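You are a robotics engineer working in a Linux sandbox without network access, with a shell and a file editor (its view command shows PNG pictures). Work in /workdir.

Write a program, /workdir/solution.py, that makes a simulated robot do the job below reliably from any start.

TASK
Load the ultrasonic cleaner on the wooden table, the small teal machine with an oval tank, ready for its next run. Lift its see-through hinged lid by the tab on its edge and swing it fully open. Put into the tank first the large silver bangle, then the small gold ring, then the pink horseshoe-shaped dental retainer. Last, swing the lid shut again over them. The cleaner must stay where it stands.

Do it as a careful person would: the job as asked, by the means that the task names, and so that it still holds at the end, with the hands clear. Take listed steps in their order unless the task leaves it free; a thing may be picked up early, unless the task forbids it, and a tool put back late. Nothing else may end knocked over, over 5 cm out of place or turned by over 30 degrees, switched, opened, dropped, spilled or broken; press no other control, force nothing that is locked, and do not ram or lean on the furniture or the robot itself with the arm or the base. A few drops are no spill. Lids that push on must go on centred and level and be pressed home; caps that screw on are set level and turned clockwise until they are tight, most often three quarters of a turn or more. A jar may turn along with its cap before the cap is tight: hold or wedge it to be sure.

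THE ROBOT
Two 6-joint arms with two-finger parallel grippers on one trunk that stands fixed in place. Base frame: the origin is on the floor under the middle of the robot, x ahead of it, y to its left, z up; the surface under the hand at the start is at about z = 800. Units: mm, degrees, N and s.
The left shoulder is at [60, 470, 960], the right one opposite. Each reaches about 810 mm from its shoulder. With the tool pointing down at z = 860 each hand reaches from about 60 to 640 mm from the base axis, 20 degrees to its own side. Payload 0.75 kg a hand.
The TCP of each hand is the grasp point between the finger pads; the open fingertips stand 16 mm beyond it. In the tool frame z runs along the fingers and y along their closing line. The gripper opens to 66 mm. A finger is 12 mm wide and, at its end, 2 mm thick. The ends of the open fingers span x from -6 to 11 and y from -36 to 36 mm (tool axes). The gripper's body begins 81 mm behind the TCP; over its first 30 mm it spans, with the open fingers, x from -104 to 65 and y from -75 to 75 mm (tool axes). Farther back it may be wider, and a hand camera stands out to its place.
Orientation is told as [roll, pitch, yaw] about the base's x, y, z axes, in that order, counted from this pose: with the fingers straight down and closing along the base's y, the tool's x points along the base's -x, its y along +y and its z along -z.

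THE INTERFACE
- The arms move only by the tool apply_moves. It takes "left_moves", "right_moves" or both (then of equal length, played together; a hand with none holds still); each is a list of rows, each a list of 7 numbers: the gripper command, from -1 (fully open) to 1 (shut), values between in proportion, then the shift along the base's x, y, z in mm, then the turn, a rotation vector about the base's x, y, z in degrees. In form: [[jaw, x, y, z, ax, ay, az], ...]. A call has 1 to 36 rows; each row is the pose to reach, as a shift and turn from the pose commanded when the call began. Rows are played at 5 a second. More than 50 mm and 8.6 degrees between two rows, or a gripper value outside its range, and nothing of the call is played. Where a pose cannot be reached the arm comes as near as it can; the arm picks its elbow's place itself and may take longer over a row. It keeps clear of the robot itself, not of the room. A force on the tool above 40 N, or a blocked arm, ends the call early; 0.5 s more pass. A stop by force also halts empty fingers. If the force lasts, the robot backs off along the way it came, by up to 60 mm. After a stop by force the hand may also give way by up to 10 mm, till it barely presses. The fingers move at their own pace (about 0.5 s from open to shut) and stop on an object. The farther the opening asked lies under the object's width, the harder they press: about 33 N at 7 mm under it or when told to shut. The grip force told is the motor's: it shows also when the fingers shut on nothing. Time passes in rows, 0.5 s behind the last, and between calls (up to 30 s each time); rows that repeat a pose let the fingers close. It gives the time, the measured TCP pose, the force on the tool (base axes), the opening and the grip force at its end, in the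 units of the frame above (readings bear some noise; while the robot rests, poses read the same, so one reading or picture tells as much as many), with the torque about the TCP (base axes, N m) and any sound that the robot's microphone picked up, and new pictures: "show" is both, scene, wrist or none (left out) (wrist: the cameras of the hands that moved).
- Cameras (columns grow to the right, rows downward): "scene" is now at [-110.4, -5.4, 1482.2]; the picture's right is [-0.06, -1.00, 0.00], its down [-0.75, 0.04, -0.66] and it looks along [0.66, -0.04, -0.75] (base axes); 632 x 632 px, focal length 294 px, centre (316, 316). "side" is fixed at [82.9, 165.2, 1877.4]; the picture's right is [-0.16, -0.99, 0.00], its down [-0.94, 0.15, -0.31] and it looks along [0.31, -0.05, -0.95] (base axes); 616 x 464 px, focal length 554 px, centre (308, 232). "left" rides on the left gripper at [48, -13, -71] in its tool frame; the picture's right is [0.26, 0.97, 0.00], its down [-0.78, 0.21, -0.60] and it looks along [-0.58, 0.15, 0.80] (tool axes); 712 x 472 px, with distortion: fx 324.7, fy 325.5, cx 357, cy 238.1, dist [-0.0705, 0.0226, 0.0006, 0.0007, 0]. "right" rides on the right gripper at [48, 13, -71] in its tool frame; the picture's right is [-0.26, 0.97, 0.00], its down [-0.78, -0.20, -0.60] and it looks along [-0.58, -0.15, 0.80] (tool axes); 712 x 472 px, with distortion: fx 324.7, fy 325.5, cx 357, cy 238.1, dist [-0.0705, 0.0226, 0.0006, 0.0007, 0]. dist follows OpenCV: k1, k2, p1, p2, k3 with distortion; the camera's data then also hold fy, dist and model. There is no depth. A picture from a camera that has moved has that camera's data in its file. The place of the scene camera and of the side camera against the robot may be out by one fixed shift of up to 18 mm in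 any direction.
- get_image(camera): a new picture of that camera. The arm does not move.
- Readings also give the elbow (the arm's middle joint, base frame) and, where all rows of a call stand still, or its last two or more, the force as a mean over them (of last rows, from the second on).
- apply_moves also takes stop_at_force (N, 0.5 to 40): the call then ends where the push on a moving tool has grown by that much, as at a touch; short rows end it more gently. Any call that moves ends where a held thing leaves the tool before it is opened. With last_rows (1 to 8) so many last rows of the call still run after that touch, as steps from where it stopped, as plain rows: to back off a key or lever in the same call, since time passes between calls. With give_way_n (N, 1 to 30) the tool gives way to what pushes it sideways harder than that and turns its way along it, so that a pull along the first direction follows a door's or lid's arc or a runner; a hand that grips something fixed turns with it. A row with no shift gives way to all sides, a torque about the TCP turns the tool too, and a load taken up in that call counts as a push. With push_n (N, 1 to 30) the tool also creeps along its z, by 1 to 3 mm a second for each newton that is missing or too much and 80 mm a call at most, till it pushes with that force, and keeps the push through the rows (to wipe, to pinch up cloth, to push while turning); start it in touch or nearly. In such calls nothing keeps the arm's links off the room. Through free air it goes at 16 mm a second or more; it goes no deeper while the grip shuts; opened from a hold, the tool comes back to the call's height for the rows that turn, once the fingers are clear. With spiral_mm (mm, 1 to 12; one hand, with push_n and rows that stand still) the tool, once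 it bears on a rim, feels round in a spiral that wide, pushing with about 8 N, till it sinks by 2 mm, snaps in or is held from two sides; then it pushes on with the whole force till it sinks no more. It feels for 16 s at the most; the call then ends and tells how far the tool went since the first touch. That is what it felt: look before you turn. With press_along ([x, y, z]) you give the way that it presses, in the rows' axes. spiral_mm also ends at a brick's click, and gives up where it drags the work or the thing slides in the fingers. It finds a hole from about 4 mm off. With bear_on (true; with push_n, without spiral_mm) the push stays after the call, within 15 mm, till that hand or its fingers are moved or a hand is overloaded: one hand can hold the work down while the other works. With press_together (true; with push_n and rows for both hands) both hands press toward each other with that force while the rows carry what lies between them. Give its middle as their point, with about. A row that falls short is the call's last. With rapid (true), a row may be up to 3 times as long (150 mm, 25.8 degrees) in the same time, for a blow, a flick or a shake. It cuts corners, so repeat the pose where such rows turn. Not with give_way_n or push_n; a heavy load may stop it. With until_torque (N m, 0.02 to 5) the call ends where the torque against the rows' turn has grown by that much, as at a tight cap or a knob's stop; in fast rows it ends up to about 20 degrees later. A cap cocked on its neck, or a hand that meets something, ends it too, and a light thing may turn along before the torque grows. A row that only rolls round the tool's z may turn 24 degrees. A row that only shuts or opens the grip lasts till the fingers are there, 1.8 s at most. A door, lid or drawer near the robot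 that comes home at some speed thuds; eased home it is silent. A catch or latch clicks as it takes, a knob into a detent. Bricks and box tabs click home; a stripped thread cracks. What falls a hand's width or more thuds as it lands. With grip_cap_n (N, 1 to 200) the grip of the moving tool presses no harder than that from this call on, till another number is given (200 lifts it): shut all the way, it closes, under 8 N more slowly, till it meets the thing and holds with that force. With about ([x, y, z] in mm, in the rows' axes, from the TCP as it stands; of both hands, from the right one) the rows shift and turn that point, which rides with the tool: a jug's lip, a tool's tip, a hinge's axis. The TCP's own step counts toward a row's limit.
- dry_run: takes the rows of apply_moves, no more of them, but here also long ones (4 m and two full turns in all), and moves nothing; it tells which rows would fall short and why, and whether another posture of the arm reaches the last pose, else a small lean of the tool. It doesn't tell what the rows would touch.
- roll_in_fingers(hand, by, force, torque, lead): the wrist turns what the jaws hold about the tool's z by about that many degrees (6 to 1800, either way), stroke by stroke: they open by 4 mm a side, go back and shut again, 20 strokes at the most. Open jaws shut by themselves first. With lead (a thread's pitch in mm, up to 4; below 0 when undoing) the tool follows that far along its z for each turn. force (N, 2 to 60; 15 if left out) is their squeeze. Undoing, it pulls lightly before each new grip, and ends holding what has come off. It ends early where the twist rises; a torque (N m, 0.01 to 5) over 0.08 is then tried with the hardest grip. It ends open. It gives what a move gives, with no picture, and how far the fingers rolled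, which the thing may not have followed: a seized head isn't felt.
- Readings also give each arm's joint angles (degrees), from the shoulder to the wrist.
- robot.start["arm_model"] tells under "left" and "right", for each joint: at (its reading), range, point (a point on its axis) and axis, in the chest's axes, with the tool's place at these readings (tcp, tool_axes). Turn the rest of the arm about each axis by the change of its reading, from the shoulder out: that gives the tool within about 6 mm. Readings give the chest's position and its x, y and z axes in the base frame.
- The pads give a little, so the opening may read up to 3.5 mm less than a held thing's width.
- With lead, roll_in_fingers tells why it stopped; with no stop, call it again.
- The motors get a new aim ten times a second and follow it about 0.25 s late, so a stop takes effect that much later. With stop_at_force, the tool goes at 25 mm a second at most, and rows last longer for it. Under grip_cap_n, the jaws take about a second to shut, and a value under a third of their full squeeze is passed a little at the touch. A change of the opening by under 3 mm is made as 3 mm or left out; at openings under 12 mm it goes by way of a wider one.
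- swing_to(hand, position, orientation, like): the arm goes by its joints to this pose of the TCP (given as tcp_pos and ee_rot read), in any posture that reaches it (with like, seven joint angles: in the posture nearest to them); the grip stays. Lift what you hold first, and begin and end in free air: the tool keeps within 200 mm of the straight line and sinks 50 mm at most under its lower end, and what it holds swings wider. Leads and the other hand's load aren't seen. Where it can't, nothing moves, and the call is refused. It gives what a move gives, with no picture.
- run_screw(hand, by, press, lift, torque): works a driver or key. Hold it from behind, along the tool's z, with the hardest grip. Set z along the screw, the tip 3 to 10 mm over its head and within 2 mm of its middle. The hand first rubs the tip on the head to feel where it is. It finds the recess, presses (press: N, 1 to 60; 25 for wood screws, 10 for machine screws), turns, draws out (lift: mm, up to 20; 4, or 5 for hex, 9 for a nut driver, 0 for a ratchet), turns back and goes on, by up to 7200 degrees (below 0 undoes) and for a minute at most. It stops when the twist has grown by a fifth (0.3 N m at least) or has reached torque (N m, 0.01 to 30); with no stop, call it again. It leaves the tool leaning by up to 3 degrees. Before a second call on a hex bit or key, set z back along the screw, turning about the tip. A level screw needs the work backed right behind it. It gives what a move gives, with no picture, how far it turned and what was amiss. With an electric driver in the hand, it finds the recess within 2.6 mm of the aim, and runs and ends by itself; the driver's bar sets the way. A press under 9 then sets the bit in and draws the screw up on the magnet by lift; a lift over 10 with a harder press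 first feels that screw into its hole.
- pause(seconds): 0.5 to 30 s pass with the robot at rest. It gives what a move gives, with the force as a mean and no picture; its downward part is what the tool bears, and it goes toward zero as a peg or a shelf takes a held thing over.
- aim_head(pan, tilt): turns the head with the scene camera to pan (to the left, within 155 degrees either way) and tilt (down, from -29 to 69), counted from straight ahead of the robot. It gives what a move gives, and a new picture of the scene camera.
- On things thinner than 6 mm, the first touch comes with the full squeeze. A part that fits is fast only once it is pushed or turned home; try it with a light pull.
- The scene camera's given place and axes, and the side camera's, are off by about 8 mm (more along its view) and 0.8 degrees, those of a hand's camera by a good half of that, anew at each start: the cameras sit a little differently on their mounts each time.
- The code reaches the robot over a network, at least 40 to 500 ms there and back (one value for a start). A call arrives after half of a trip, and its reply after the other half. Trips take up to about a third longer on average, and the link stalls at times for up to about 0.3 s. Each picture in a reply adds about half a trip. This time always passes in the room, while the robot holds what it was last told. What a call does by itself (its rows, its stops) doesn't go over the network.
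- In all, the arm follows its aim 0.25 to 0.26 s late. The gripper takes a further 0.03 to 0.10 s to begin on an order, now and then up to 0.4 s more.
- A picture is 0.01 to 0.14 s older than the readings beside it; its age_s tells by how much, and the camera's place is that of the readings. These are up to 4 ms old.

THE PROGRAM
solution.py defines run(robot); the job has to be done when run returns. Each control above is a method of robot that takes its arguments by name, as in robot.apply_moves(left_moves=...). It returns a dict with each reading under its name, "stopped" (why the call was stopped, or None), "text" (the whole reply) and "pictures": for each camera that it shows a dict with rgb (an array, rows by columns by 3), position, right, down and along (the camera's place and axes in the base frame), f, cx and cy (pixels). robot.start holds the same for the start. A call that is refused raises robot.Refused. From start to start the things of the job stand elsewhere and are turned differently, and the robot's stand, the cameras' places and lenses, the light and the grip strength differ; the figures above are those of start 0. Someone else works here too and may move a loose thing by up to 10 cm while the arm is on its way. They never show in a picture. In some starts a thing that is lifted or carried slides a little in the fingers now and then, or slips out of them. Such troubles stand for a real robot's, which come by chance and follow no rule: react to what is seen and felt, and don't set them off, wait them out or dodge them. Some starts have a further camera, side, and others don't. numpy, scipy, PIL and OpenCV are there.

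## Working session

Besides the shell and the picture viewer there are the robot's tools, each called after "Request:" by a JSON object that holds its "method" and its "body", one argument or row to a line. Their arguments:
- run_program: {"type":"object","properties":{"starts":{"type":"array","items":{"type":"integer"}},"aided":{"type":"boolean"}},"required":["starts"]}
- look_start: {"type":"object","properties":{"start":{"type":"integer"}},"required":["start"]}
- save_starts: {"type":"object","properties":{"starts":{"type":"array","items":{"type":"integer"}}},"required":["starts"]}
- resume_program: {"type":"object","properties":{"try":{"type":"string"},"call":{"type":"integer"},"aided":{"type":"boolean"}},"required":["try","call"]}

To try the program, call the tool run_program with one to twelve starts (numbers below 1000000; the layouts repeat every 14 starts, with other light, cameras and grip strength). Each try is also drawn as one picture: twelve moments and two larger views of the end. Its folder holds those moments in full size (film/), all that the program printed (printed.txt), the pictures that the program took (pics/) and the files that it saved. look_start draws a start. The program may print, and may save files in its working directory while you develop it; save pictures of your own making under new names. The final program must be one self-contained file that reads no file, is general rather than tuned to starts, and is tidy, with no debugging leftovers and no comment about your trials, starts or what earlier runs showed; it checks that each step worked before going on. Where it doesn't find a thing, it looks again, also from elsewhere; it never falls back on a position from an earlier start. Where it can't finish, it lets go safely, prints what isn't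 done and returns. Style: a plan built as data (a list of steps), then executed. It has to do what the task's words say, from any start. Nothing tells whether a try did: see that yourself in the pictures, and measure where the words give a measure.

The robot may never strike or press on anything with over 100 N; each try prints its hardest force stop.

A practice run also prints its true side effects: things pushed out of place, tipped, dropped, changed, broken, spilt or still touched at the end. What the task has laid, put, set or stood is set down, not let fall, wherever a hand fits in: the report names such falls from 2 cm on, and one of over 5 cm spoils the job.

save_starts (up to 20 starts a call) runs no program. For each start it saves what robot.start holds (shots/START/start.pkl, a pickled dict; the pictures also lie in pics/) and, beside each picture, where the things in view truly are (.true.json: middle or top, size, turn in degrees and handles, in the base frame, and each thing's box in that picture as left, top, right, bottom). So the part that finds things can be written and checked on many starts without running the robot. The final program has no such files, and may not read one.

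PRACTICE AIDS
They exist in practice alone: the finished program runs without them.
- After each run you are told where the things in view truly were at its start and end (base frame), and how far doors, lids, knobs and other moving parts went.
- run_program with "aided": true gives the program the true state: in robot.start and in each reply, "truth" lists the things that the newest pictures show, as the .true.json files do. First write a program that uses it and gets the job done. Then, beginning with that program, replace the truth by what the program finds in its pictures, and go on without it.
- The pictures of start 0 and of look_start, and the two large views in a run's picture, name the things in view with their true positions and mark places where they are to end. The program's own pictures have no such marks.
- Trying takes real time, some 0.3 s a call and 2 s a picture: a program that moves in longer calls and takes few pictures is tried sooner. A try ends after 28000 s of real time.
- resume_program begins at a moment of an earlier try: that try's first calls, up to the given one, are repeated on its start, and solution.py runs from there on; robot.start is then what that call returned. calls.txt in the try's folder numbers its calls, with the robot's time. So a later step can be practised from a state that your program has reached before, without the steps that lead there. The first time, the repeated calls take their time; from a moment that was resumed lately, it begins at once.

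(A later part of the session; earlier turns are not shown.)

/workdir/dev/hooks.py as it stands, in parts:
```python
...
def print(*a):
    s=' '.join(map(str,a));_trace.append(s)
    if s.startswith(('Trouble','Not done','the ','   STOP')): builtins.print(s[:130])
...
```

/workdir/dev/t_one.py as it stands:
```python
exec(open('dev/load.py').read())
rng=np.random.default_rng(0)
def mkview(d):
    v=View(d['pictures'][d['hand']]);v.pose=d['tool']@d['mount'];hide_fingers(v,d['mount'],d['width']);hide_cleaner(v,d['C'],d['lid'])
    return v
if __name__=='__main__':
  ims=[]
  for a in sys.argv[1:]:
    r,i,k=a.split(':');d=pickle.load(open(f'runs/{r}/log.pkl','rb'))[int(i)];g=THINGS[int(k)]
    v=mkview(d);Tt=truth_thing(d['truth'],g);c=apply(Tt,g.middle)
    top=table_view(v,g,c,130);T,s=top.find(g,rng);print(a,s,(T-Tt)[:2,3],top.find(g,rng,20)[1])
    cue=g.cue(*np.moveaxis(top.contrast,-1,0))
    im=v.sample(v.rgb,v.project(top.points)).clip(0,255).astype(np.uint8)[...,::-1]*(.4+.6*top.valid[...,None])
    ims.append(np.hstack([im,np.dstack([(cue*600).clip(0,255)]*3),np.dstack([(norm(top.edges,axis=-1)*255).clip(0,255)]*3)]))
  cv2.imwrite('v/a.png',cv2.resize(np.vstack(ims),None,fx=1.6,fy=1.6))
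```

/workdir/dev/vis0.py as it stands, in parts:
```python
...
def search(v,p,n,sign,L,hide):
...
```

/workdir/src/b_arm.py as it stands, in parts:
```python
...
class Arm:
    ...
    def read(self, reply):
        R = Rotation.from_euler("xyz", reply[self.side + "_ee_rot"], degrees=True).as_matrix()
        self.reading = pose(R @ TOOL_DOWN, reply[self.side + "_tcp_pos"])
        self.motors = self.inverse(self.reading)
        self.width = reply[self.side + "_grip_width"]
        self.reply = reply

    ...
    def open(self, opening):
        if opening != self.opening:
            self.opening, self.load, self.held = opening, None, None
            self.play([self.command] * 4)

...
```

Request:
{"method": "run_program", "body": {
  "starts": [16,29,31,33,34,36,38,39,40,41],
  "aided": true
}}

```text
start 16: the program ran to its end; ended at 147 s after 69 calls; force stops 0; side effects: none; picture: runs/048_start16/film.png
truly, at the start (base frame, mm): ultrasonic cleaner lid middle [467.0, 48.0, 914.0], turned to -0.0 degrees (shut 0.0, open 100.0); silver bangle middle [328.0, -210.0, 803.0], turned -174.0 degrees; ultrasonic cleaner middle [454.0, 47.0, 855.0], turned -85.0 degrees; gold ring middle [492.0, -87.0, 802.0], turned -147.0 degrees; dental retainer middle [487.0, 220.0, 805.0], turned -54.0 degrees; ultrasonic start button middle [394.0, -4.0, 859.0], slid to -0.0 (shut 0.0, open 4.0)
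truly, at the end (base frame, mm): ultrasonic cleaner lid middle [465.0, 47.0, 914.0], turned to -0.0 degrees (shut 0.0, open 100.0); silver bangle middle [328.0, -210.0, 803.0], turned -174.0 degrees; ultrasonic cleaner middle [453.0, 46.0, 855.0], turned -86.0 degrees; gold ring middle [492.0, -87.0, 802.0], turned -147.0 degrees; dental retainer middle [487.0, 220.0, 805.0], turned -54.0 degrees; ultrasonic start button middle [391.0, -4.0, 859.0], slid to -0.0 (shut 0.0, open 4.0); ultrasonic cleaner cord middle [611.0, -43.0, 815.0]; ultrasonic cleaner plug middle [660.0, 26.0, 821.0], turned 1.0 degrees
truly, parts that move: ultrasonic cleaner lid turns from 0 (shut) to 100 (open) degrees: -0 at the start, -0 to 100 on the way, -0 at the end; ultrasonic start button slides from 0 (shut) to 4 (open) mm: -0 at the start, -0 to -0 on the way, -0 at the end

start 29: the program ran to its end; ended at 165 s after 69 calls; force stops 0; side effects: none; picture: runs/048_start29/film.png
truly, at the start (base frame, mm): ultrasonic cleaner lid middle [511.0, -34.0, 914.0], turned to -0.0 degrees (shut 0.0, open 100.0); silver bangle middle [311.0, -177.0, 803.0], turned 178.0 degrees; ultrasonic cleaner middle [498.0, -34.0, 855.0], turned -90.0 degrees; gold ring middle [373.0, -177.0, 802.0], turned 90.0 degrees; dental retainer middle [347.0, 196.0, 805.0], turned -60.0 degrees; ultrasonic start button middle [433.0, -79.0, 859.0], slid to -0.0 (shut 0.0, open 4.0)
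truly, at the end (base frame, mm): ultrasonic cleaner lid middle [509.0, -33.0, 914.0], turned to -0.0 degrees (shut 0.0, open 100.0); silver bangle middle [311.0, -177.0, 803.0], turned 178.0 degrees; ultrasonic cleaner middle [496.0, -33.0, 855.0], turned -89.0 degrees; gold ring middle [373.0, -177.0, 802.0], turned 90.0 degrees; dental retainer middle [347.0, 196.0, 805.0], turned -60.0 degrees; ultrasonic start button middle [432.0, -80.0, 859.0], slid to -0.0 (shut 0.0, open 4.0); ultrasonic cleaner cord middle [641.0, -110.0, 813.0]; ultrasonic cleaner plug middle [660.0, -20.0, 821.0], turned 1.0 degrees
truly, parts that move: ultrasonic cleaner lid turns from 0 (shut) to 100 (open) degrees: -0 at the start, -0 to 99.4 on the way, -0 at the end; ultrasonic start button slides from 0 (shut) to 4 (open) mm: -0 at the start, -0 to -0 on the way, -0 at the end

start 31: the program ran to its end; ended at 152 s after 65 calls; force stops 0; side effects: none; picture: runs/048_start31/film.png
truly, at the start (base frame, mm): ultrasonic cleaner lid middle [508.0, 1.0, 914.0], turned to -0.0 degrees (shut 0.0, open 100.0); silver bangle middle [302.0, -181.0, 803.0], turned -11.0 degrees; ultrasonic cleaner middle [501.0, 12.0, 855.0], turned -147.0 degrees; gold ring middle [431.0, -200.0, 802.0], turned -127.0 degrees; dental retainer middle [314.0, 211.0, 805.0], turned 135.0 degrees; ultrasonic start button middle [428.0, 42.0, 859.0], slid to -0.0 (shut 0.0, open 4.0)
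truly, at the end (base frame, mm): ultrasonic cleaner lid middle [511.0, 0.0, 914.0], turned to -0.0 degrees (shut 0.0, open 100.0); silver bangle middle [302.0, -181.0, 803.0], turned -11.0 degrees; ultrasonic cleaner middle [504.0, 11.0, 855.0], turned -148.0 degrees; gold ring middle [431.0, -200.0, 802.0], turned -127.0 degrees; dental retainer middle [314.0, 211.0, 805.0], turned 135.0 degrees; ultrasonic start button middle [431.0, 42.0, 859.0], slid to -0.0 (shut 0.0, open 4.0); ultrasonic cleaner plug middle [660.0, -22.0, 821.0], turned 1.0 degrees; ultrasonic cleaner cord middle [592.0, -107.0, 815.0]
truly, parts that move: ultrasonic cleaner lid turns from 0 (shut) to 100 (open) degrees: -0 at the start, -0 to 100 on the way, -0 at the end; ultrasonic start button slides from 0 (shut) to 4 (open) mm: -0 at the start, -0 to -0 on the way, -0 at the end

start 33: the program ran to its end; ended at 154 s after 67 calls; force stops 0; side effects: none; picture: runs/048_start33/film.png
truly, at the start (base frame, mm): ultrasonic cleaner lid middle [430.0, -8.0, 915.0], turned to -0.0 degrees (shut 0.0, open 100.0); silver bangle middle [426.0, -211.0, 803.0], turned -58.0 degrees; ultrasonic cleaner middle [431.0, -21.0, 856.0], turned 4.0 degrees; gold ring middle [509.0, -165.0, 802.0], turned -107.0 degrees; dental retainer middle [524.0, 224.0, 805.0], turned -74.0 degrees; ultrasonic start button middle [480.0, -83.0, 860.0], slid to -0.0 (shut 0.0, open 4.0)
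truly, at the end (base frame, mm): ultrasonic cleaner lid middle [432.0, -6.0, 915.0], turned to -0.0 degrees (shut 0.0, open 100.0); silver bangle middle [426.0, -211.0, 803.0], turned -58.0 degrees; ultrasonic cleaner middle [433.0, -18.0, 856.0], turned 4.0 degrees; gold ring middle [509.0, -165.0, 802.0], turned -107.0 degrees; dental retainer middle [524.0, 224.0, 805.0], turned -74.0 degrees; ultrasonic start button middle [483.0, -79.0, 859.0], slid to -0.0 (shut 0.0, open 4.0); ultrasonic cleaner cord middle [555.0, 7.0, 804.0]; ultrasonic cleaner plug middle [679.0, -29.0, 818.0], turned -49.0 degrees
truly, parts that move: ultrasonic cleaner lid turns from 0 (shut) to 100 (open) degrees: -0 at the start, -0 to 100 on the way, -0 at the end; ultrasonic start button slides from 0 (shut) to 4 (open) mm: -0 at the start, -0 to -0 on the way, -0 at the end

start 34: the program ran to its end; ended at 391 s after 137 calls; force stops 0; side effects: none; picture: runs/048_start34/film.png
truly, at the start (base frame, mm): ultrasonic cleaner lid middle [496.0, 64.0, 915.0], turned to -0.0 degrees (shut 0.0, open 100.0); silver bangle middle [531.0, -194.0, 803.0], turned -53.0 degrees; ultrasonic cleaner middle [497.0, 51.0, 856.0], turned -1.0 degrees; gold ring middle [442.0, -73.0, 802.0], turned -171.0 degrees; dental retainer middle [573.0, 205.0, 805.0], turned -53.0 degrees; ultrasonic start button middle [540.0, -15.0, 861.0], slid to -0.0 (shut 0.0, open 4.0)
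truly, at the end (base frame, mm): ultrasonic cleaner lid middle [497.0, 143.0, 979.0], turned to 100.0 degrees (shut 0.0, open 100.0); silver bangle middle [531.0, -194.0, 803.0], turned -53.0 degrees; ultrasonic cleaner middle [498.0, 52.0, 856.0], turned -1.0 degrees; gold ring middle [442.0, -73.0, 802.0], turned -171.0 degrees; dental retainer middle [573.0, 205.0, 805.0], turned -53.0 degrees
truly, parts that move: ultrasonic cleaner lid turns from 0 (shut) to 100 (open) degrees: -0 at the start, -0 to 100 on the way, 100 at the end; ultrasonic start button slides from 0 (shut) to 4 (open) mm: -0 at the start, -0 to -0 on the way, -0 at the end
Trouble: the cleaner did not look as expected
Trouble: the cleaner did not look as expected
Trouble: the cleaner did not look as expected
Trouble: the cleaner did not look as expected
Not done: swing the lid shut

start 36: the program ran to its end; ended at 173 s after 72 calls; force stops 0; side effects: none; picture: runs/048_start36/film.png
truly, at the start (base frame, mm): ultrasonic cleaner lid middle [473.0, 20.0, 914.0], turned to -0.0 degrees (shut 0.0, open 100.0); silver bangle middle [493.0, -149.0, 803.0], turned -139.0 degrees; ultrasonic cleaner middle [486.0, 19.0, 855.0], turned 88.0 degrees; gold ring middle [584.0, -231.0, 802.0], turned 45.0 degrees; dental retainer middle [367.0, 203.0, 805.0], turned -9.0 degrees; ultrasonic cleaner plug middle [389.0, 132.0, 821.0], turned 0.0 degrees; ultrasonic cleaner cord middle [367.0, 50.0, 824.0]; ultrasonic start button middle [553.0, 62.0, 859.0], slid to -0.0 (shut 0.0, open 4.0)
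truly, at the end (base frame, mm): ultrasonic cleaner lid middle [470.0, 18.0, 914.0], turned to -0.0 degrees (shut 0.0, open 100.0); silver bangle middle [493.0, -149.0, 803.0], turned -139.0 degrees; ultrasonic cleaner middle [483.0, 18.0, 855.0], turned 88.0 degrees; gold ring middle [584.0, -231.0, 802.0], turned 45.0 degrees; dental retainer middle [367.0, 203.0, 805.0], turned -9.0 degrees; ultrasonic start button middle [550.0, 60.0, 859.0], slid to -0.0 (shut 0.0, open 4.0); ultrasonic cleaner cord middle [364.0, 47.0, 824.0]; ultrasonic cleaner plug middle [387.0, 130.0, 821.0], turned -1.0 degrees
truly, parts that move: ultrasonic cleaner lid turns from 0 (shut) to 100 (open) degrees: -0 at the start, -0 to 100 on the way, -0 at the end; ultrasonic start button slides from 0 (shut) to 4 (open) mm: -0 at the start, -0 to -0 on the way, -0 at the end

start 38: the program ran to its end; ended at 283 s after 112 calls; force stops 0; side effects: none; picture: runs/048_start38/film.png
truly, at the start (base frame, mm): ultrasonic cleaner lid middle [475.0, 36.0, 917.0], turned to -0.0 degrees (shut 0.0, open 100.0); silver bangle middle [418.0, -160.0, 803.0], turned -102.0 degrees; ultrasonic cleaner middle [475.0, 26.0, 857.0], turned 4.0 degrees; gold ring middle [540.0, -236.0, 802.0], turned -33.0 degrees; dental retainer middle [378.0, 203.0, 805.0], turned -22.0 degrees; ultrasonic start button middle [524.0, -37.0, 858.0], slid to -0.0 (shut 0.0, open 4.0)
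truly, at the end (base frame, mm): ultrasonic cleaner lid middle [477.0, 36.0, 917.0], turned to -0.0 degrees (shut 0.0, open 100.0); silver bangle middle [418.0, -160.0, 803.0], turned -102.0 degrees; ultrasonic cleaner middle [477.0, 26.0, 857.0], turned 4.0 degrees; gold ring middle [540.0, -236.0, 802.0], turned -33.0 degrees; dental retainer middle [378.0, 203.0, 805.0], turned -22.0 degrees; ultrasonic start button middle [526.0, -36.0, 858.0], slid to -0.0 (shut 0.0, open 4.0); ultrasonic cleaner cord middle [577.0, 38.0, 805.0]; ultrasonic cleaner plug middle [678.0, -44.0, 819.0], turned -74.0 degrees
truly, parts that move: ultrasonic cleaner lid turns from 0 (shut) to 100 (open) degrees: -0 at the start, -0 to 98.9 on the way, -0 at the end; ultrasonic start button slides from 0 (shut) to 4 (open) mm: -0 at the start, -0 to -0 on the way, -0 at the end

start 39: the program ran to its end; ended at 196 s after 79 calls; force stops 0; side effects: none; picture: runs/048_start39/film.png
truly, at the start (base frame, mm): ultrasonic cleaner lid middle [456.0, 55.0, 914.0], turned to -0.0 degrees (shut 0.0, open 100.0); silver bangle middle [381.0, -204.0, 803.0], turned -177.0 degrees; ultrasonic cleaner middle [468.0, 50.0, 855.0], turned 67.0 degrees; gold ring middle [456.0, -184.0, 802.0], turned 84.0 degrees; dental retainer middle [500.0, 223.0, 805.0], turned 72.0 degrees; ultrasonic cleaner cord middle [368.0, 111.0, 822.0]; ultrasonic cleaner plug middle [392.0, 189.0, 821.0], turned 0.0 degrees; ultrasonic start button middle [545.0, 66.0, 859.0], slid to -0.0 (shut 0.0, open 4.0)
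truly, at the end (base frame, mm): ultrasonic cleaner lid middle [453.0, 56.0, 914.0], turned to -0.0 degrees (shut 0.0, open 100.0); silver bangle middle [381.0, -204.0, 803.0], turned -177.0 degrees; ultrasonic cleaner middle [465.0, 51.0, 855.0], turned 67.0 degrees; gold ring middle [456.0, -184.0, 802.0], turned 84.0 degrees; dental retainer middle [500.0, 223.0, 805.0], turned 72.0 degrees; ultrasonic start button middle [543.0, 67.0, 859.0], slid to -0.0 (shut 0.0, open 4.0); ultrasonic cleaner cord middle [366.0, 112.0, 822.0]; ultrasonic cleaner plug middle [391.0, 189.0, 821.0], turned -1.0 degrees
truly, parts that move: ultrasonic cleaner lid turns from 0 (shut) to 100 (open) degrees: -0 at the start, -0 to 99.2 on the way, -0 at the end; ultrasonic start button slides from 0 (shut) to 4 (open) mm: -0 at the start, -0 to -0 on the way, -0 at the end

start 40: the program ran to its end; ended at 140 s after 66 calls; force stops 0; side effects: none; picture: runs/048_start40/film.png
truly, at the start (base frame, mm): ultrasonic cleaner lid middle [379.0, 17.0, 914.0], turned to -0.0 degrees (shut 0.0, open 100.0); silver bangle middle [379.0, -221.0, 803.0], turned 179.0 degrees; ultrasonic cleaner middle [366.0, 15.0, 855.0], turned -84.0 degrees; gold ring middle [523.0, -162.0, 802.0], turned -33.0 degrees; dental retainer middle [410.0, 182.0, 805.0], turned -34.0 degrees; ultrasonic start button middle [307.0, -37.0, 859.0], slid to -0.0 (shut 0.0, open 4.0)
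truly, at the end (base frame, mm): ultrasonic cleaner lid middle [379.0, 16.0, 914.0], turned to -0.0 degrees (shut 0.0, open 100.0); silver bangle middle [379.0, -221.0, 803.0], turned 179.0 degrees; ultrasonic cleaner middle [366.0, 15.0, 855.0], turned -83.0 degrees; gold ring middle [523.0, -162.0, 802.0], turned -33.0 degrees; dental retainer middle [410.0, 182.0, 805.0], turned -34.0 degrees; ultrasonic start button middle [307.0, -37.0, 859.0], slid to -0.0 (shut 0.0, open 4.0); ultrasonic cleaner cord middle [562.0, -50.0, 809.0]; ultrasonic cleaner plug middle [661.0, -28.0, 820.0], turned -3.0 degrees
truly, parts that move: ultrasonic cleaner lid turns from 0 (shut) to 100 (open) degrees: -0 at the start, -0 to 100 on the way, -0 at the end; ultrasonic start button slides from 0 (shut) to 4 (open) mm: -0 at the start, -0 to -0 on the way, -0 at the end

start 41: the program ran to its end; ended at 154 s after 66 calls; force stops 0; side effects: none; picture: runs/048_start41/film.png
truly, at the start (base frame, mm): ultrasonic cleaner lid middle [396.0, 44.0, 915.0], turned to -0.0 degrees (shut 0.0, open 100.0); silver bangle middle [365.0, -262.0, 803.0], turned -19.0 degrees; ultrasonic cleaner middle [397.0, 32.0, 856.0], turned 3.0 degrees; gold ring middle [477.0, -269.0, 802.0], turned 52.0 degrees; dental retainer middle [620.0, 234.0, 805.0], turned 30.0 degrees; ultrasonic start button middle [446.0, -30.0, 859.0], slid to -0.0 (shut 0.0, open 4.0); ultrasonic cleaner plug middle [473.0, 178.0, 821.0], turned 1.0 degrees; ultrasonic cleaner cord middle [475.0, 95.0, 812.0]
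truly, at the end (base frame, mm): ultrasonic cleaner lid middle [397.0, 46.0, 915.0], turned to -0.0 degrees (shut 0.0, open 100.0); silver bangle middle [365.0, -262.0, 803.0], turned -19.0 degrees; ultrasonic cleaner middle [397.0, 34.0, 856.0], turned 2.0 degrees; gold ring middle [477.0, -269.0, 802.0], turned 52.0 degrees; dental retainer middle [620.0, 234.0, 805.0], turned 30.0 degrees; ultrasonic start button middle [445.0, -29.0, 859.0], slid to -0.0 (shut 0.0, open 4.0); ultrasonic cleaner cord middle [476.0, 95.0, 812.0]; ultrasonic cleaner plug middle [473.0, 178.0, 821.0], turned 1.0 degrees
truly, parts that move: ultrasonic cleaner lid turns from 0 (shut) to 100 (open) degrees: -0 at the start, -0 to 100 on the way, -0 at the end; ultrasonic start button slides from 0 (shut) to 4 (open) mm: -0 at the start, -0 to -0 on the way, -0 at the end
```

```bash
cd /workdir && cat > dev/lidsum.py <<'EOF'
import sys,glob,re
for d in sorted(glob.glob('runs/%s_start*'%sys.argv[1]),key=lambda s:int(s.split('start')[1])):
    print(d)
    L=open(d+'/trace.txt').read().split('\n');prev=None
    for i,l in enumerate(L):
        if 'stroke' in l: print('  ',l[:70])
        if 'Trouble' in l or 'STOP' in l: print('  ',l[:100])
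        if 'carried' in l:
            steps=[];j=i-1
            while j>0 and 'pinched' not in L[j]:
                if 'step el' in L[j]: steps.insert(0,L[j])
                j-=1
            tr=lambda s:s[s.rindex(' (')+1:]
            after=next((x for x in L[i:] if ' near ' in x),' (')
            print('      from',tr(steps[0]),'to',tr(steps[-1]),'after',tr(after))
            print('      radial',' '.join(re.search(r'radial (\S+)',s).group(1) for s in steps),'| maxf %.0f'%max(sum(float(v)**2 for v in re.search(r'f \[(.*?)\]',s).group(1).split())**.5 for s in steps))
EOF
python3 dev/lidsum.py 048
```

```text
runs/048_start16
   t=41 stroke left 0->100 [58.6 58.1 -0.4 -0. ] cost 30
      from (7.4, [454.0, 46.0, 855.0], -85.0, 0) to (100.0, [454.0, 46.0, 855.0], -85.0, 0) after (99.2, [453.0, 46.0, 855.0], -85.0, 0)
      radial 0.3 0.5 1.1 1.2 1.4 1.2 2.1 3.2 4.2 4.7 4.8 5.0 | maxf 22
   t=97 stroke left 100->0 [58.5 58.2 -0.6  0. ] cost 30
      from (90.7, [453.0, 46.0, 855.0], -85.0, 0) to (-0.0, [453.0, 46.0, 855.0], -86.0, 0) after (-0.0, [453.0, 46.0, 855.0], -86.0, 0)
      radial 3.9 3.2 1.9 0.1 -0.5 -0.4 -0.2 -0.3 0.2 0.1 -0.2 -0.3 | maxf 25
runs/048_start29
   t=45 stroke right 0->100 [64.2 64.7 -0.9  0.1] cost 42
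      from (7.0, [497.0, -34.0, 855.0], -90.0, 0) to (99.2, [497.0, -34.0, 855.0], -89.0, 0) after (99.4, [497.0, -34.0, 855.0], -89.0, 0)
      radial 0.0 -0.5 -0.8 -1.1 0.5 -0.7 0.8 0.8 3.1 4.1 3.5 4.1 | maxf 32
   t=107 stroke right 100->0 [64.9 61.8 -0.9  0.1] cost 44
      from (90.9, [497.0, -34.0, 855.0], -89.0, 0) to (-0.0, [496.0, -33.0, 855.0], -89.0, 0) after (-0.0, [496.0, -33.0, 855.0], -89.0, 0)
      radial 4.0 3.2 1.9 -0.0 -0.7 -0.8 -1.2 -0.8 -0.5 -0.6 -0.2 -0.6 | maxf 29
runs/048_start31
   t=52 stroke left 0->100 [40.8 63.7  0.6  0.5] cost 45
      from (5.6, [501.0, 12.0, 855.0], -147.0, 0) to (99.9, [501.0, 12.0, 855.0], -147.0, 0) after (100.0, [501.0, 12.0, 855.0], -147.0, 0)
      radial 0.6 0.2 0.2 0.5 0.9 0.8 1.3 2.4 3.8 4.2 3.9 4.1 | maxf 32
   t=100 stroke left 100->0 [63.3 38.6 -0.   0.1] cost 42
      from (91.0, [501.0, 12.0, 855.0], -147.0, 0) to (-0.0, [504.0, 11.0, 855.0], -148.0, 0) after (-0.0, [504.0, 11.0, 855.0], -148.0, 0)
      radial 4.2 4.0 3.1 2.6 2.9 3.5 3.8 -0.2 0.5 1.3 2.0 1.5 | maxf 28
runs/048_start33
   t=47 stroke right 0->100 [52.5 58.2  0.6 -0.1] cost 31
      from (6.7, [432.0, -21.0, 856.0], 4.0, 1) to (98.7, [432.0, -20.0, 856.0], 4.0, 1) after (99.9, [432.0, -18.0, 856.0], 4.0, 0)
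      radial 0.4 1.0 0.4 -1.1 0.1 -1.0 -0.3 1.2 3.4 4.9 4.7 4.1 | maxf 28
   t=98 stroke right 100->0 [58.  58.  -0.1 -0.1] cost 29
      from (90.8, [432.0, -18.0, 856.0], 4.0, 0) to (-0.0, [432.0, -17.0, 856.0], 5.0, 0) after (-0.0, [433.0, -18.0, 856.0], 4.0, 1)
      radial 4.1 3.8 2.8 1.4 0.9 1.5 1.7 0.9 0.5 0.6 0.6 0.4 | maxf 27
runs/048_start34
   t=58 stroke right 0->35 [45.6 45.6 -1.  -0.1] cost 12
      from (6.6, [497.0, 50.0, 857.0], -2.0, 1) to (37.8, [497.0, 50.0, 857.0], -1.0, 1) after (37.8, [497.0, 51.0, 856.0], -1.0, 1)
      radial 1.4 -0.8 -0.1 0.6 0.2 | maxf 31
   t=149 stroke left 35->100 [-44.3 -54.8   0.2  -0. ] cost 14
      from (46.0, [497.0, 51.0, 856.0], -1.0, 1) to (100.0, [498.0, 53.0, 858.0], -1.0, 2) after (100.0, [498.0, 52.0, 856.0], -1.0, 1)
      radial -1.0 -2.1 -1.9 -0.1 2.0 3.0 2.9 2.7 | maxf 31
   t=206 stroke left 100->35 [-54.7 -43.6   0.5  -0.1] cost 14
   Trouble: the cleaner did not look as expected
   t=257 stroke left 100->35 [-58.1 -42.8   0.3  -0. ] cost 15
   Trouble: the cleaner did not look as expected
   t=306 stroke left 100->35 [-59.9 -43.5   0.   -0. ] cost 15
   Trouble: the cleaner did not look as expected
   t=354 stroke left 100->35 [-55.3 -43.2   0.9  -0.1] cost 14
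   Trouble: the cleaner did not look as expected
runs/048_start36
   t=45 stroke left 0->100 [-29.8 -53.4   0.4   7.6] cost 92
      from (7.6, [486.0, 19.0, 855.0], 88.0, 0) to (100.0, [484.0, 18.0, 856.0], 89.0, 1) after (100.0, [483.0, 17.0, 855.0], 89.0, 0)
      radial -0.4 -0.8 -0.4 -0.7 -0.8 -1.4 -0.9 1.3 3.4 4.8 4.3 4.3 | maxf 38
   t=113 stroke left 100->0 [-51.1 -29.4   0.9   7.9] cost 92
      from (88.8, [482.0, 17.0, 855.0], 89.0, 0) to (-0.0, [483.0, 18.0, 855.0], 88.0, 0) after (-0.0, [483.0, 18.0, 855.0], 88.0, 0)
      radial 4.3 3.7 2.3 1.5 1.5 1.5 1.4 1.4 1.1 2.1 2.4 | maxf 30
runs/048_start38
   t=46 stroke right 0->35 [35.7 36.2  0.6 -0. ] cost 8
      from (5.2, [476.0, 25.0, 857.0], 4.0, 3) to (34.1, [475.0, 26.0, 857.0], 4.0, 2) after (33.9, [476.0, 25.0, 857.0], 4.0, 3)
      radial 0.7 0.7 1.0 0.4 -0.0 | maxf 33
   t=125 stroke left 34->100 [-45.8 -55.1   0.2  -0. ] cost 16
      from (40.4, [476.0, 26.0, 857.0], 3.0, 2) to (98.7, [476.0, 26.0, 857.0], 3.0, 2) after (98.9, [476.0, 25.0, 857.0], 3.0, 3)
      radial -0.8 -0.4 0.3 1.8 3.9 4.3 4.6 4.2 | maxf 28
   t=192 stroke left 100->35 [-53.9 -45.5   0.5  -0. ] cost 15
      from (89.5, [476.0, 26.0, 857.0], 3.0, 3) to (34.7, [476.0, 26.0, 857.0], 3.0, 2) after (34.5, [476.0, 26.0, 857.0], 3.0, 3)
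      radial 3.8 3.4 2.1 1.3 0.6 0.6 0.6 0.3 | maxf 25
   t=234 stroke right 35->0 [41.1 40.8 -0.1 -0.2] cost 10
      from (28.5, [477.0, 26.0, 857.0], 3.0, 3) to (-0.0, [477.0, 26.0, 857.0], 4.0, 2) after (-0.0, [477.0, 26.0, 857.0], 4.0, 3)
      radial 0.3 0.4 0.8 -0.5 0.5 | maxf 30
runs/048_start39
   t=49 stroke left 0->100 [-25.3 -55.    0.6   0.4] cost 37
      from (7.3, [468.0, 50.0, 855.0], 67.0, 0) to (98.6, [465.0, 51.0, 855.0], 67.0, 0) after (99.2, [465.0, 51.0, 855.0], 67.0, 0)
      radial -0.8 -1.4 -2.0 -1.4 -0.7 -1.2 -0.5 -0.9 0.7 2.0 1.9 2.1 | maxf 38
   t=127 stroke left 100->0 [-55.7 -24.9   0.8   0.4] cost 38
      from (89.0, [465.0, 51.0, 855.0], 67.0, 0) to (-0.0, [466.0, 51.0, 856.0], 67.0, 1) after (-0.0, [465.0, 51.0, 855.0], 67.0, 0)
      radial 3.8 2.3 0.9 -1.7 -1.5 -0.7 -0.6 -0.0 -0.5 -0.2 1.0 | maxf 36
runs/048_start40
   t=44 stroke left 0->100 [49.5 50.7 -0.3  0.1] cost 27
      from (7.9, [366.0, 15.0, 855.0], -84.0, 0) to (100.0, [366.0, 15.0, 855.0], -84.0, 0) after (100.0, [366.0, 16.0, 855.0], -84.0, 0)
      radial -0.1 -0.1 -0.1 -0.2 -0.5 -0.5 0.0 1.7 3.5 4.0 4.2 4.5 | maxf 25
   t=94 stroke left 100->0 [49.3 48.6 -0.5  0.1] cost 26
      from (91.9, [366.0, 16.0, 855.0], -84.0, 0) to (-0.0, [366.0, 15.0, 855.0], -83.0, 0) after (-0.0, [366.0, 15.0, 855.0], -83.0, 0)
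      radial 4.1 3.6 2.4 1.4 0.9 1.0 0.9 0.9 1.3 1.5 1.2 1.2 | maxf 29
runs/048_start41
   t=41 stroke left 0->100 [-19.8 -54.7   0.7  -0.1] cost 24
      from (7.9, [397.0, 32.0, 856.0], 3.0, 1) to (100.0, [397.0, 33.0, 856.0], 2.0, 1) after (100.0, [397.0, 33.0, 856.0], 2.0, 1)
      radial 0.4 0.5 0.4 0.2 0.1 0.1 0.3 1.7 3.3 4.2 3.8 4.0 | maxf 31
   t=104 stroke left 100->0 [-56.9 -19.    0.9  -0.1] cost 23
      from (90.2, [397.0, 34.0, 856.0], 2.0, 1) to (-0.0, [398.0, 33.0, 856.0], 2.0, 1) after (-0.0, [397.0, 34.0, 856.0], 2.0, 1)
      radial 4.0 3.6 1.4 0.7 -0.0 0.5 0.5 0.4 0.3 0.9 0.4 1.8 | maxf 30
```

```bash
cd /workdir && grep -v "step el" runs/048_start34/trace.txt | cut -c1-150 | sed -n '8,70p'; cat dev/ovl.py
```

```text
  #2 find dental retainer reach 340 score 0.37 at [557.1 179.6 800. ] yaw -49 ('err', array([ -3.9, -16.3]))
Done: find the cleaner
t=58 stroke right 0->35 [45.6 45.6 -1.  -0.1] cost 12
  mount 1.00 [ 0.6 -1.7  2.3]
  #3 near right share 0.79 n 304 clear 110 lid 0.2 [-6.8  2.5  1.2] [0.2 2.2 2.6] (-0.0, [497.0, 51.0, 856.0], -1.0, 1)
  #3 ANYHOW right share 0.79 n 304 clear 110 lid 0.2 [-6.8  2.5  1.2] [0.2 2.2 2.6] (-0.0, [497.0, 51.0, 856.0], -1.0, 1)
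  #4 near right share 0.91 n 372 clear 111 lid 0.8 [-2.9  0.2 -2.3] [0.  0.2 0.7] (-0.0, [497.0, 51.0, 856.0], -1.0, 1)
  inspected: lid 0.0 +- 0.0 [502.8  48.8 800.3] -1.4
  #5 near right share 0.78 n 378 clear 111 lid -0.7 [ 0.7 -0.9  2.8] [0.2 0.2 0.1] (-0.0, [497.0, 51.0, 856.0], -1.0, 1)
  #6 near right share 0.72 n 376 clear 110 lid 0.6 [ 0.2  0.  -0.9] [ 1.  -0.2  0.2] (-0.0, [497.0, 51.0, 856.0], -1.0, 1)
  grip 31.5 [3.0, 3.6, 0.9] 19.3
  pinched [-0.1  2.1  0.2]
  carried to 36.7 width 31.7 pinch [  0.1 -55.6 114.3] miss [-0.2  0.2 -0.1]
  #7 near right share 0.72 n 271 clear 110 lid 33.4 [1.7 1.5 0.8] [-1.2  0.1  0. ] (37.8, [497.0, 51.0, 856.0], -1.0, 1)
  #7 ANYHOW right share 0.72 n 271 clear 110 lid 33.4 [1.7 1.5 0.8] [-1.2  0.1  0. ] (37.8, [497.0, 51.0, 856.0], -1.0, 1)
  #8 near right share 0.73 n 314 clear 110 lid 35.3 [ 1.  -0.1 -2. ] [-0.9 -0.2  0. ] (37.8, [497.0, 51.0, 856.0], -1.0, 1)
  #8 ANYHOW right share 0.73 n 314 clear 110 lid 35.3 [ 1.  -0.1 -2. ] [-0.9 -0.2  0. ] (37.8, [497.0, 51.0, 856.0], -1.0, 1)
  inspected: lid 34.8 +- 0.3 [502.6  50.  800.1] -1.3
t=149 stroke left 35->100 [-44.3 -54.8   0.2  -0. ] cost 14
  #9 near left share 0.89 n 302 clear 111 lid 36.9 [-1.2  0.5  1.6] [-0.7  0.3 -0.8] (37.8, [497.0, 51.0, 856.0], -1.0, 1)
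  #10 near left share 0.84 n 302 clear 111 lid 36.8 [-0.1 -0.2  0.2] [-0.2  0.2 -0.5] (37.8, [497.0, 51.0, 856.0], -1.0, 1)
  grip 31.4 [-8.3, 5.8, 0.3] 19.7
  pinched [ 0.6 -0.3  1.8]
  carried to 100.0 width 31.5 pinch [ -0.6 -53.2 113.2] miss [ 0.2 -0.5  5.4]
  #11 near left share 0.60 n 235 clear 110 lid 100.7 [ 4.2  1.1 -0.7] [ 0.4 -0.1  0.5] (100.0, [498.0, 52.0, 856.0], -1.0, 1)
  #11 ANYHOW left share 0.60 n 235 clear 110 lid 100.7 [ 4.2  1.1 -0.7] [ 0.4 -0.1  0.5] (100.0, [498.0, 52.0, 856.0], -1.0, 1)
  #12 near left share 0.77 n 306 clear 111 lid 101.0 [ 0.3 -0.4 -0.2] [ 0.2 -0.1  0.2] (100.0, [498.0, 52.0, 856.0], -1.0, 1)
  inspected: lid 100.0 +- 0.4 [505.3  50.9 798.6] -1.4
Done: swing the lid fully open
t=206 stroke left 100->35 [-54.7 -43.6   0.5  -0.1] cost 14
  #13 near left share 0.51 n 191 clear 010 lid 100.5 [-2.9 -1.2 -1.7] [0.5 0.1 0.3] (100.0, [498.0, 52.0, 856.0], -1.0, 1)
  #14 near left share 0.60 n 243 clear 110 lid 100.8 [ 0.4 -0.2 -1. ] [ 0.3 -0.9 -0. ] (100.0, [498.0, 52.0, 856.0], -1.0, 1)
  #14 ANYHOW left share 0.60 n 243 clear 110 lid 100.8 [ 0.4 -0.2 -1. ] [ 0.3 -0.9 -0. ] (100.0, [498.0, 52.0, 856.0], -1.0, 1)
  #15 near left share 0.73 n 288 clear 110 lid 100.7 [-1.1 -0.3  0.3] [0.1 0.1 0.4] (100.0, [498.0, 52.0, 856.0], -1.0, 1)
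  #15 ANYHOW left share 0.73 n 288 clear 110 lid 100.7 [-1.1 -0.3  0.3] [0.1 0.1 0.4] (100.0, [498.0, 52.0, 856.0], -1.0, 1)
  inspected: lid 100.0 +- 0.3 [505.4  51.  798.7] -1.3
Trouble: the cleaner did not look as expected
  #16 near left share 0.49 n 194 clear 000 lid 101.9 [ 1.6 -0.3 -0.5] [ 0.5 -0.9  0.2] (100.0, [498.0, 52.0, 856.0], -1.0, 1)
  #16 search left share 0.52 n 209 clear 000 lid 100.4 [504.9  49.5 796.3] [ 0.1 -3.9 -1.1] (100.0, [498.0, 52.0, 856.0], -1.0, 1)
  #16 ANYHOW left share 0.52 n 209 clear 000 lid 100.4 [ 1.4 -0.7 -2.4] [-0.4 -2.6  0.2] (100.0, [498.0, 52.0, 856.0], -1.0, 1)
  #17 near left share 0.74 n 296 clear 110 lid 100.7 [-0.  -0.   0.3] [ 0.3 -0.1  0.2] (100.0, [498.0, 52.0, 856.0], -1.0, 1)
  #17 ANYHOW left share 0.74 n 296 clear 110 lid 100.7 [-0.  -0.   0.3] [ 0.3 -0.1  0.2] (100.0, [498.0, 52.0, 856.0], -1.0, 1)
  #18 near left share 0.57 n 205 clear 110 lid 100.5 [ 0.1 -2.1  0.2] [-0.2 -0.6 -0.6] (100.0, [498.0, 52.0, 856.0], -1.0, 1)
  #18 ANYHOW left share 0.57 n 205 clear 110 lid 100.5 [ 0.1 -2.1  0.2] [-0.2 -0.6 -0.6] (100.0, [498.0, 52.0, 856.0], -1.0, 1)
  inspected: lid 100.0 +- 0.2 [505.5  51.4 798.9] -1.4
t=257 stroke left 100->35 [-58.1 -42.8   0.3  -0. ] cost 15
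  #19 near left share 0.47 n 169 clear 010 lid 100.4 [-2.  -0.4 -1.5] [0.3 0.3 0.3] (100.0, [498.0, 52.0, 856.0], -1.0, 1)
  #20 near left share 0.65 n 257 clear 100 lid 101.5 [ 0.2  1.2 -1.5] [0.3 0.2 0.3] (100.0, [498.0, 52.0, 856.0], -1.0, 1)
  #20 ANYHOW left share 0.65 n 257 clear 100 lid 101.5 [ 0.2  1.2 -1.5] [0.3 0.2 0.3] (100.0, [498.0, 52.0, 856.0], -1.0, 1)
  #21 near left share 0.74 n 297 clear 111 lid 101.0 [0.2 0.4 0.4] [ 0.3  0.  -0. ] (100.0, [498.0, 52.0, 856.0], -1.0, 1)
  inspected: lid 100.0 +- 0.2 [504.8  51.4 798.8] -1.4
Trouble: the cleaner did not look as expected
  #22 near left share 0.64 n 247 clear 110 lid 100.8 [ 0.4 -1.6 -1.1] [-0.3 -0.  -0.6] (100.0, [498.0, 52.0, 856.0], -1.0, 1)
  #22 ANYHOW left share 0.64 n 247 clear 110 lid 100.8 [ 0.4 -1.6 -1.1] [-0.3 -0.  -0.6] (100.0, [498.0, 52.0, 856.0], -1.0, 1)
  #23 near left share 0.74 n 292 clear 110 lid 100.8 [-0.4  0.6 -1.1] [0.4 0.2 0.3] (100.0, [498.0, 52.0, 856.0], -1.0, 1)
  #23 ANYHOW left share 0.74 n 292 clear 110 lid 100.8 [-0.4  0.6 -1.1] [0.4 0.2 0.3] (100.0, [498.0, 52.0, 856.0], -1.0, 1)
  inspected: lid 100.0 +- 0.2 [504.8  51.4 798.9] -1.4
t=306 stroke left 100->35 [-59.9 -43.5   0.   -0. ] cost 15
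  #24 near left share 0.52 n 183 clear 010 lid 99.5 [-2.  -1.8 -0.7] [-0.3  0.  -0. ] (100.0, [498.0, 52.0, 856.0], -1.0, 1)
  #25 near left share 0.54 n 220 clear 000 lid 101.7 [ 1.4 -1.4 -1. ] [ 0.2 -1.3  0.1] (100.0, [498.0, 52.0, 856.0], -1.0, 1)
  #25 search left share 0.57 n 232 clear 110 lid 101.8 [504.6  49.  797.6] [ 0.8 -3.1 -1.3] (100.0, [498.0, 52.0, 856.0], -1.0, 1)
  #25 ANYHOW left share 0.57 n 232 clear 110 lid 101.8 [ 1.7 -1.6 -1.3] [ 0.3 -1.9  0. ] (100.0, [498.0, 52.0, 856.0], -1.0, 1)
  #26 near left share 0.66 n 253 clear 110 lid 100.9 [-1.6 -0.7 -1.5] [0.3 0.4 0. ] (100.0, [498.0, 52.0, 856.0], -1.0, 1)
__name__='x'
exec(open('dev/t_one.py').read())
# ovl out.png run:idx[:lid] ... draws the fitted outline
ims=[]
for a in sys.argv[2:]:
    r,i,*k=a.split(':');d=pickle.load(open(f'runs/{r}/log.pkl','rb'))[int(i)]
    v=View(d['pictures'][d['hand']]);v.pose=d['tool']@d['mount'];hide_fingers(v,d['mount'],d['width'])
    s=sight_near(v,d['C'],float(k[0]) if k else d['lid']);im=big(v,1)
    e=cleaner_edges(v,s.pose,s.angle,3)
    if e is not None:
        place,part,edge,normal,w,shift=e
        for p,n,sh,ww in zip(edge,normal,shift,w): cv2.circle(im,tuple(np.round(p-n*sh).astype(int).tolist()),1,(0,255,0) if ww>.15 and abs(sh)<1.2 else (0,0,255),-1)
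    cv2.putText(im,a+' %.2f lid %.0f'%(s.share,s.angle),(5,18),0,.6,(0,0,255),2);ims.append(im)
while len(ims)%2: ims.append(0*ims[0])
cv2.imwrite(sys.argv[1],np.vstack([np.hstack(ims[k:k+2]) for k in range(0,len(ims),2)]))
```

```bash
cd /workdir && python3 dev/ovl.py v/a.png 048_start34:13 048_start34:19 048_start34:16 048_start34:11 048_start34:7 048_start34:15
```

```text
(no output)
```

View /workdir/v/a.png

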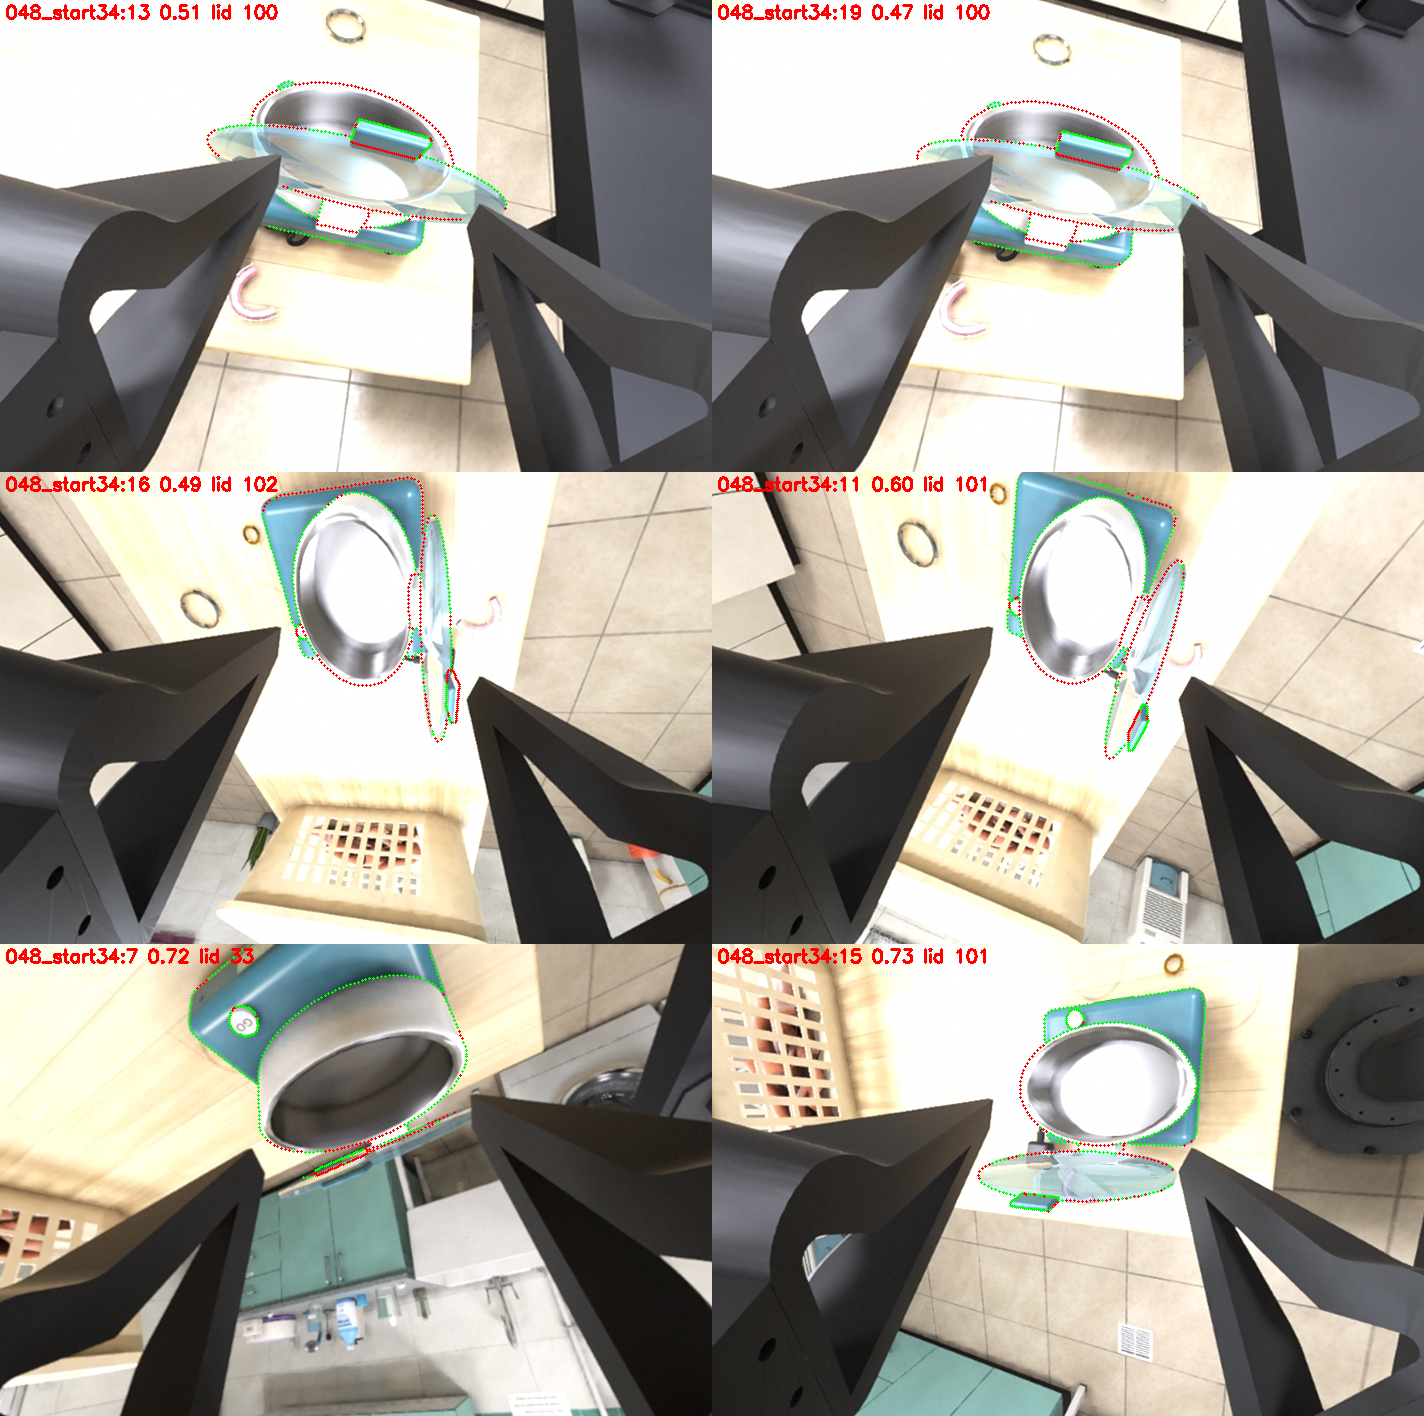

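Request:
{"method": "save_starts", "body": {
  "starts": [100,101,102,103,104,105,106,107,108,109,110,111,112,113,114,115,116,117,118,119]
}}

```text
shots/100: start.pkl, pics/000_scene.true.json, pics/000_right.true.json, pics/000_left.true.json, pics/000_side.true.json
shots/101: start.pkl, pics/000_scene.true.json, pics/000_right.true.json, pics/000_left.true.json, pics/000_side.true.json
shots/102: start.pkl, pics/000_scene.true.json, pics/000_right.true.json, pics/000_left.true.json, pics/000_side.true.json
shots/103: start.pkl, pics/000_scene.true.json, pics/000_right.true.json, pics/000_left.true.json, pics/000_side.true.json
shots/104: start.pkl, pics/000_scene.true.json, pics/000_right.true.json, pics/000_left.true.json, pics/000_side.true.json
shots/105: start.pkl, pics/000_scene.true.json, pics/000_right.true.json, pics/000_left.true.json, pics/000_side.true.json
shots/106: start.pkl, pics/000_scene.true.json, pics/000_right.true.json, pics/000_left.true.json, pics/000_side.true.json
shots/107: start.pkl, pics/000_scene.true.json, pics/000_right.true.json, pics/000_left.true.json, pics/000_side.true.json
shots/108: start.pkl, pics/000_scene.true.json, pics/000_right.true.json, pics/000_left.true.json, pics/000_side.true.json
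shots/109: start.pkl, pics/000_scene.true.json, pics/000_right.true.json, pics/000_left.true.json, pics/000_side.true.json
shots/110: start.pkl, pics/000_scene.true.json, pics/000_right.true.json, pics/000_left.true.json, pics/000_side.true.json
shots/111: start.pkl, pics/000_scene.true.json, pics/000_right.true.json, pics/000_left.true.json, pics/000_side.true.json
shots/112: start.pkl, pics/000_scene.true.json, pics/000_right.true.json, pics/000_left.true.json, pics/000_side.true.json
shots/113: start.pkl, pics/000_scene.true.json, pics/000_right.true.json, pics/000_left.true.json, pics/000_side.true.json
shots/114: start.pkl, pics/000_scene.true.json, pics/000_right.true.json, pics/000_left.true.json, pics/000_side.true.json
shots/115: start.pkl, pics/000_scene.true.json, pics/000_right.true.json, pics/000_left.true.json, pics/000_side.true.json
shots/116: start.pkl, pics/000_scene.true.json, pics/000_right.true.json, pics/000_left.true.json, pics/000_side.true.json
shots/117: start.pkl, pics/000_scene.true.json, pics/000_right.true.json, pics/000_left.true.json, pics/000_side.true.json
shots/118: start.pkl, pics/000_scene.true.json, pics/000_right.true.json, pics/000_left.true.json, pics/000_side.true.json
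shots/119: start.pkl, pics/000_scene.true.json, pics/000_right.true.json, pics/000_left.true.json, pics/000_side.true.json
```

Request:
{"method": "save_starts", "body": {
  "starts": [120,121,122,123,124,125,126,127,128,129,130,131,132,133,134,135,136,137,138,139]
}}

```text
shots/120: start.pkl, pics/000_scene.true.json, pics/000_right.true.json, pics/000_left.true.json, pics/000_side.true.json
shots/121: start.pkl, pics/000_scene.true.json, pics/000_right.true.json, pics/000_left.true.json, pics/000_side.true.json
shots/122: start.pkl, pics/000_scene.true.json, pics/000_right.true.json, pics/000_left.true.json, pics/000_side.true.json
shots/123: start.pkl, pics/000_scene.true.json, pics/000_right.true.json, pics/000_left.true.json, pics/000_side.true.json
shots/124: start.pkl, pics/000_scene.true.json, pics/000_right.true.json, pics/000_left.true.json, pics/000_side.true.json
shots/125: start.pkl, pics/000_scene.true.json, pics/000_right.true.json, pics/000_left.true.json, pics/000_side.true.json
shots/126: start.pkl, pics/000_scene.true.json, pics/000_right.true.json, pics/000_left.true.json, pics/000_side.true.json
shots/127: start.pkl, pics/000_scene.true.json, pics/000_right.true.json, pics/000_left.true.json, pics/000_side.true.json
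shots/128: start.pkl, pics/000_scene.true.json, pics/000_right.true.json, pics/000_left.true.json, pics/000_side.true.json
shots/129: start.pkl, pics/000_scene.true.json, pics/000_right.true.json, pics/000_left.true.json, pics/000_side.true.json
shots/130: start.pkl, pics/000_scene.true.json, pics/000_right.true.json, pics/000_left.true.json, pics/000_side.true.json
shots/131: start.pkl, pics/000_scene.true.json, pics/000_right.true.json, pics/000_left.true.json, pics/000_side.true.json
shots/132: start.pkl, pics/000_scene.true.json, pics/000_right.true.json, pics/000_left.true.json, pics/000_side.true.json
shots/133: start.pkl, pics/000_scene.true.json, pics/000_right.true.json, pics/000_left.true.json, pics/000_side.true.json
shots/134: start.pkl, pics/000_scene.true.json, pics/000_right.true.json, pics/000_left.true.json, pics/000_side.true.json
shots/135: start.pkl, pics/000_scene.true.json, pics/000_right.true.json, pics/000_left.true.json, pics/000_side.true.json
shots/136: start.pkl, pics/000_scene.true.json, pics/000_right.true.json, pics/000_left.true.json, pics/000_side.true.json
shots/137: start.pkl, pics/000_scene.true.json, pics/000_right.true.json, pics/000_left.true.json, pics/000_side.true.json
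shots/138: start.pkl, pics/000_scene.true.json, pics/000_right.true.json, pics/000_left.true.json, pics/000_side.true.json
shots/139: start.pkl, pics/000_scene.true.json, pics/000_right.true.json, pics/000_left.true.json, pics/000_side.true.json
```

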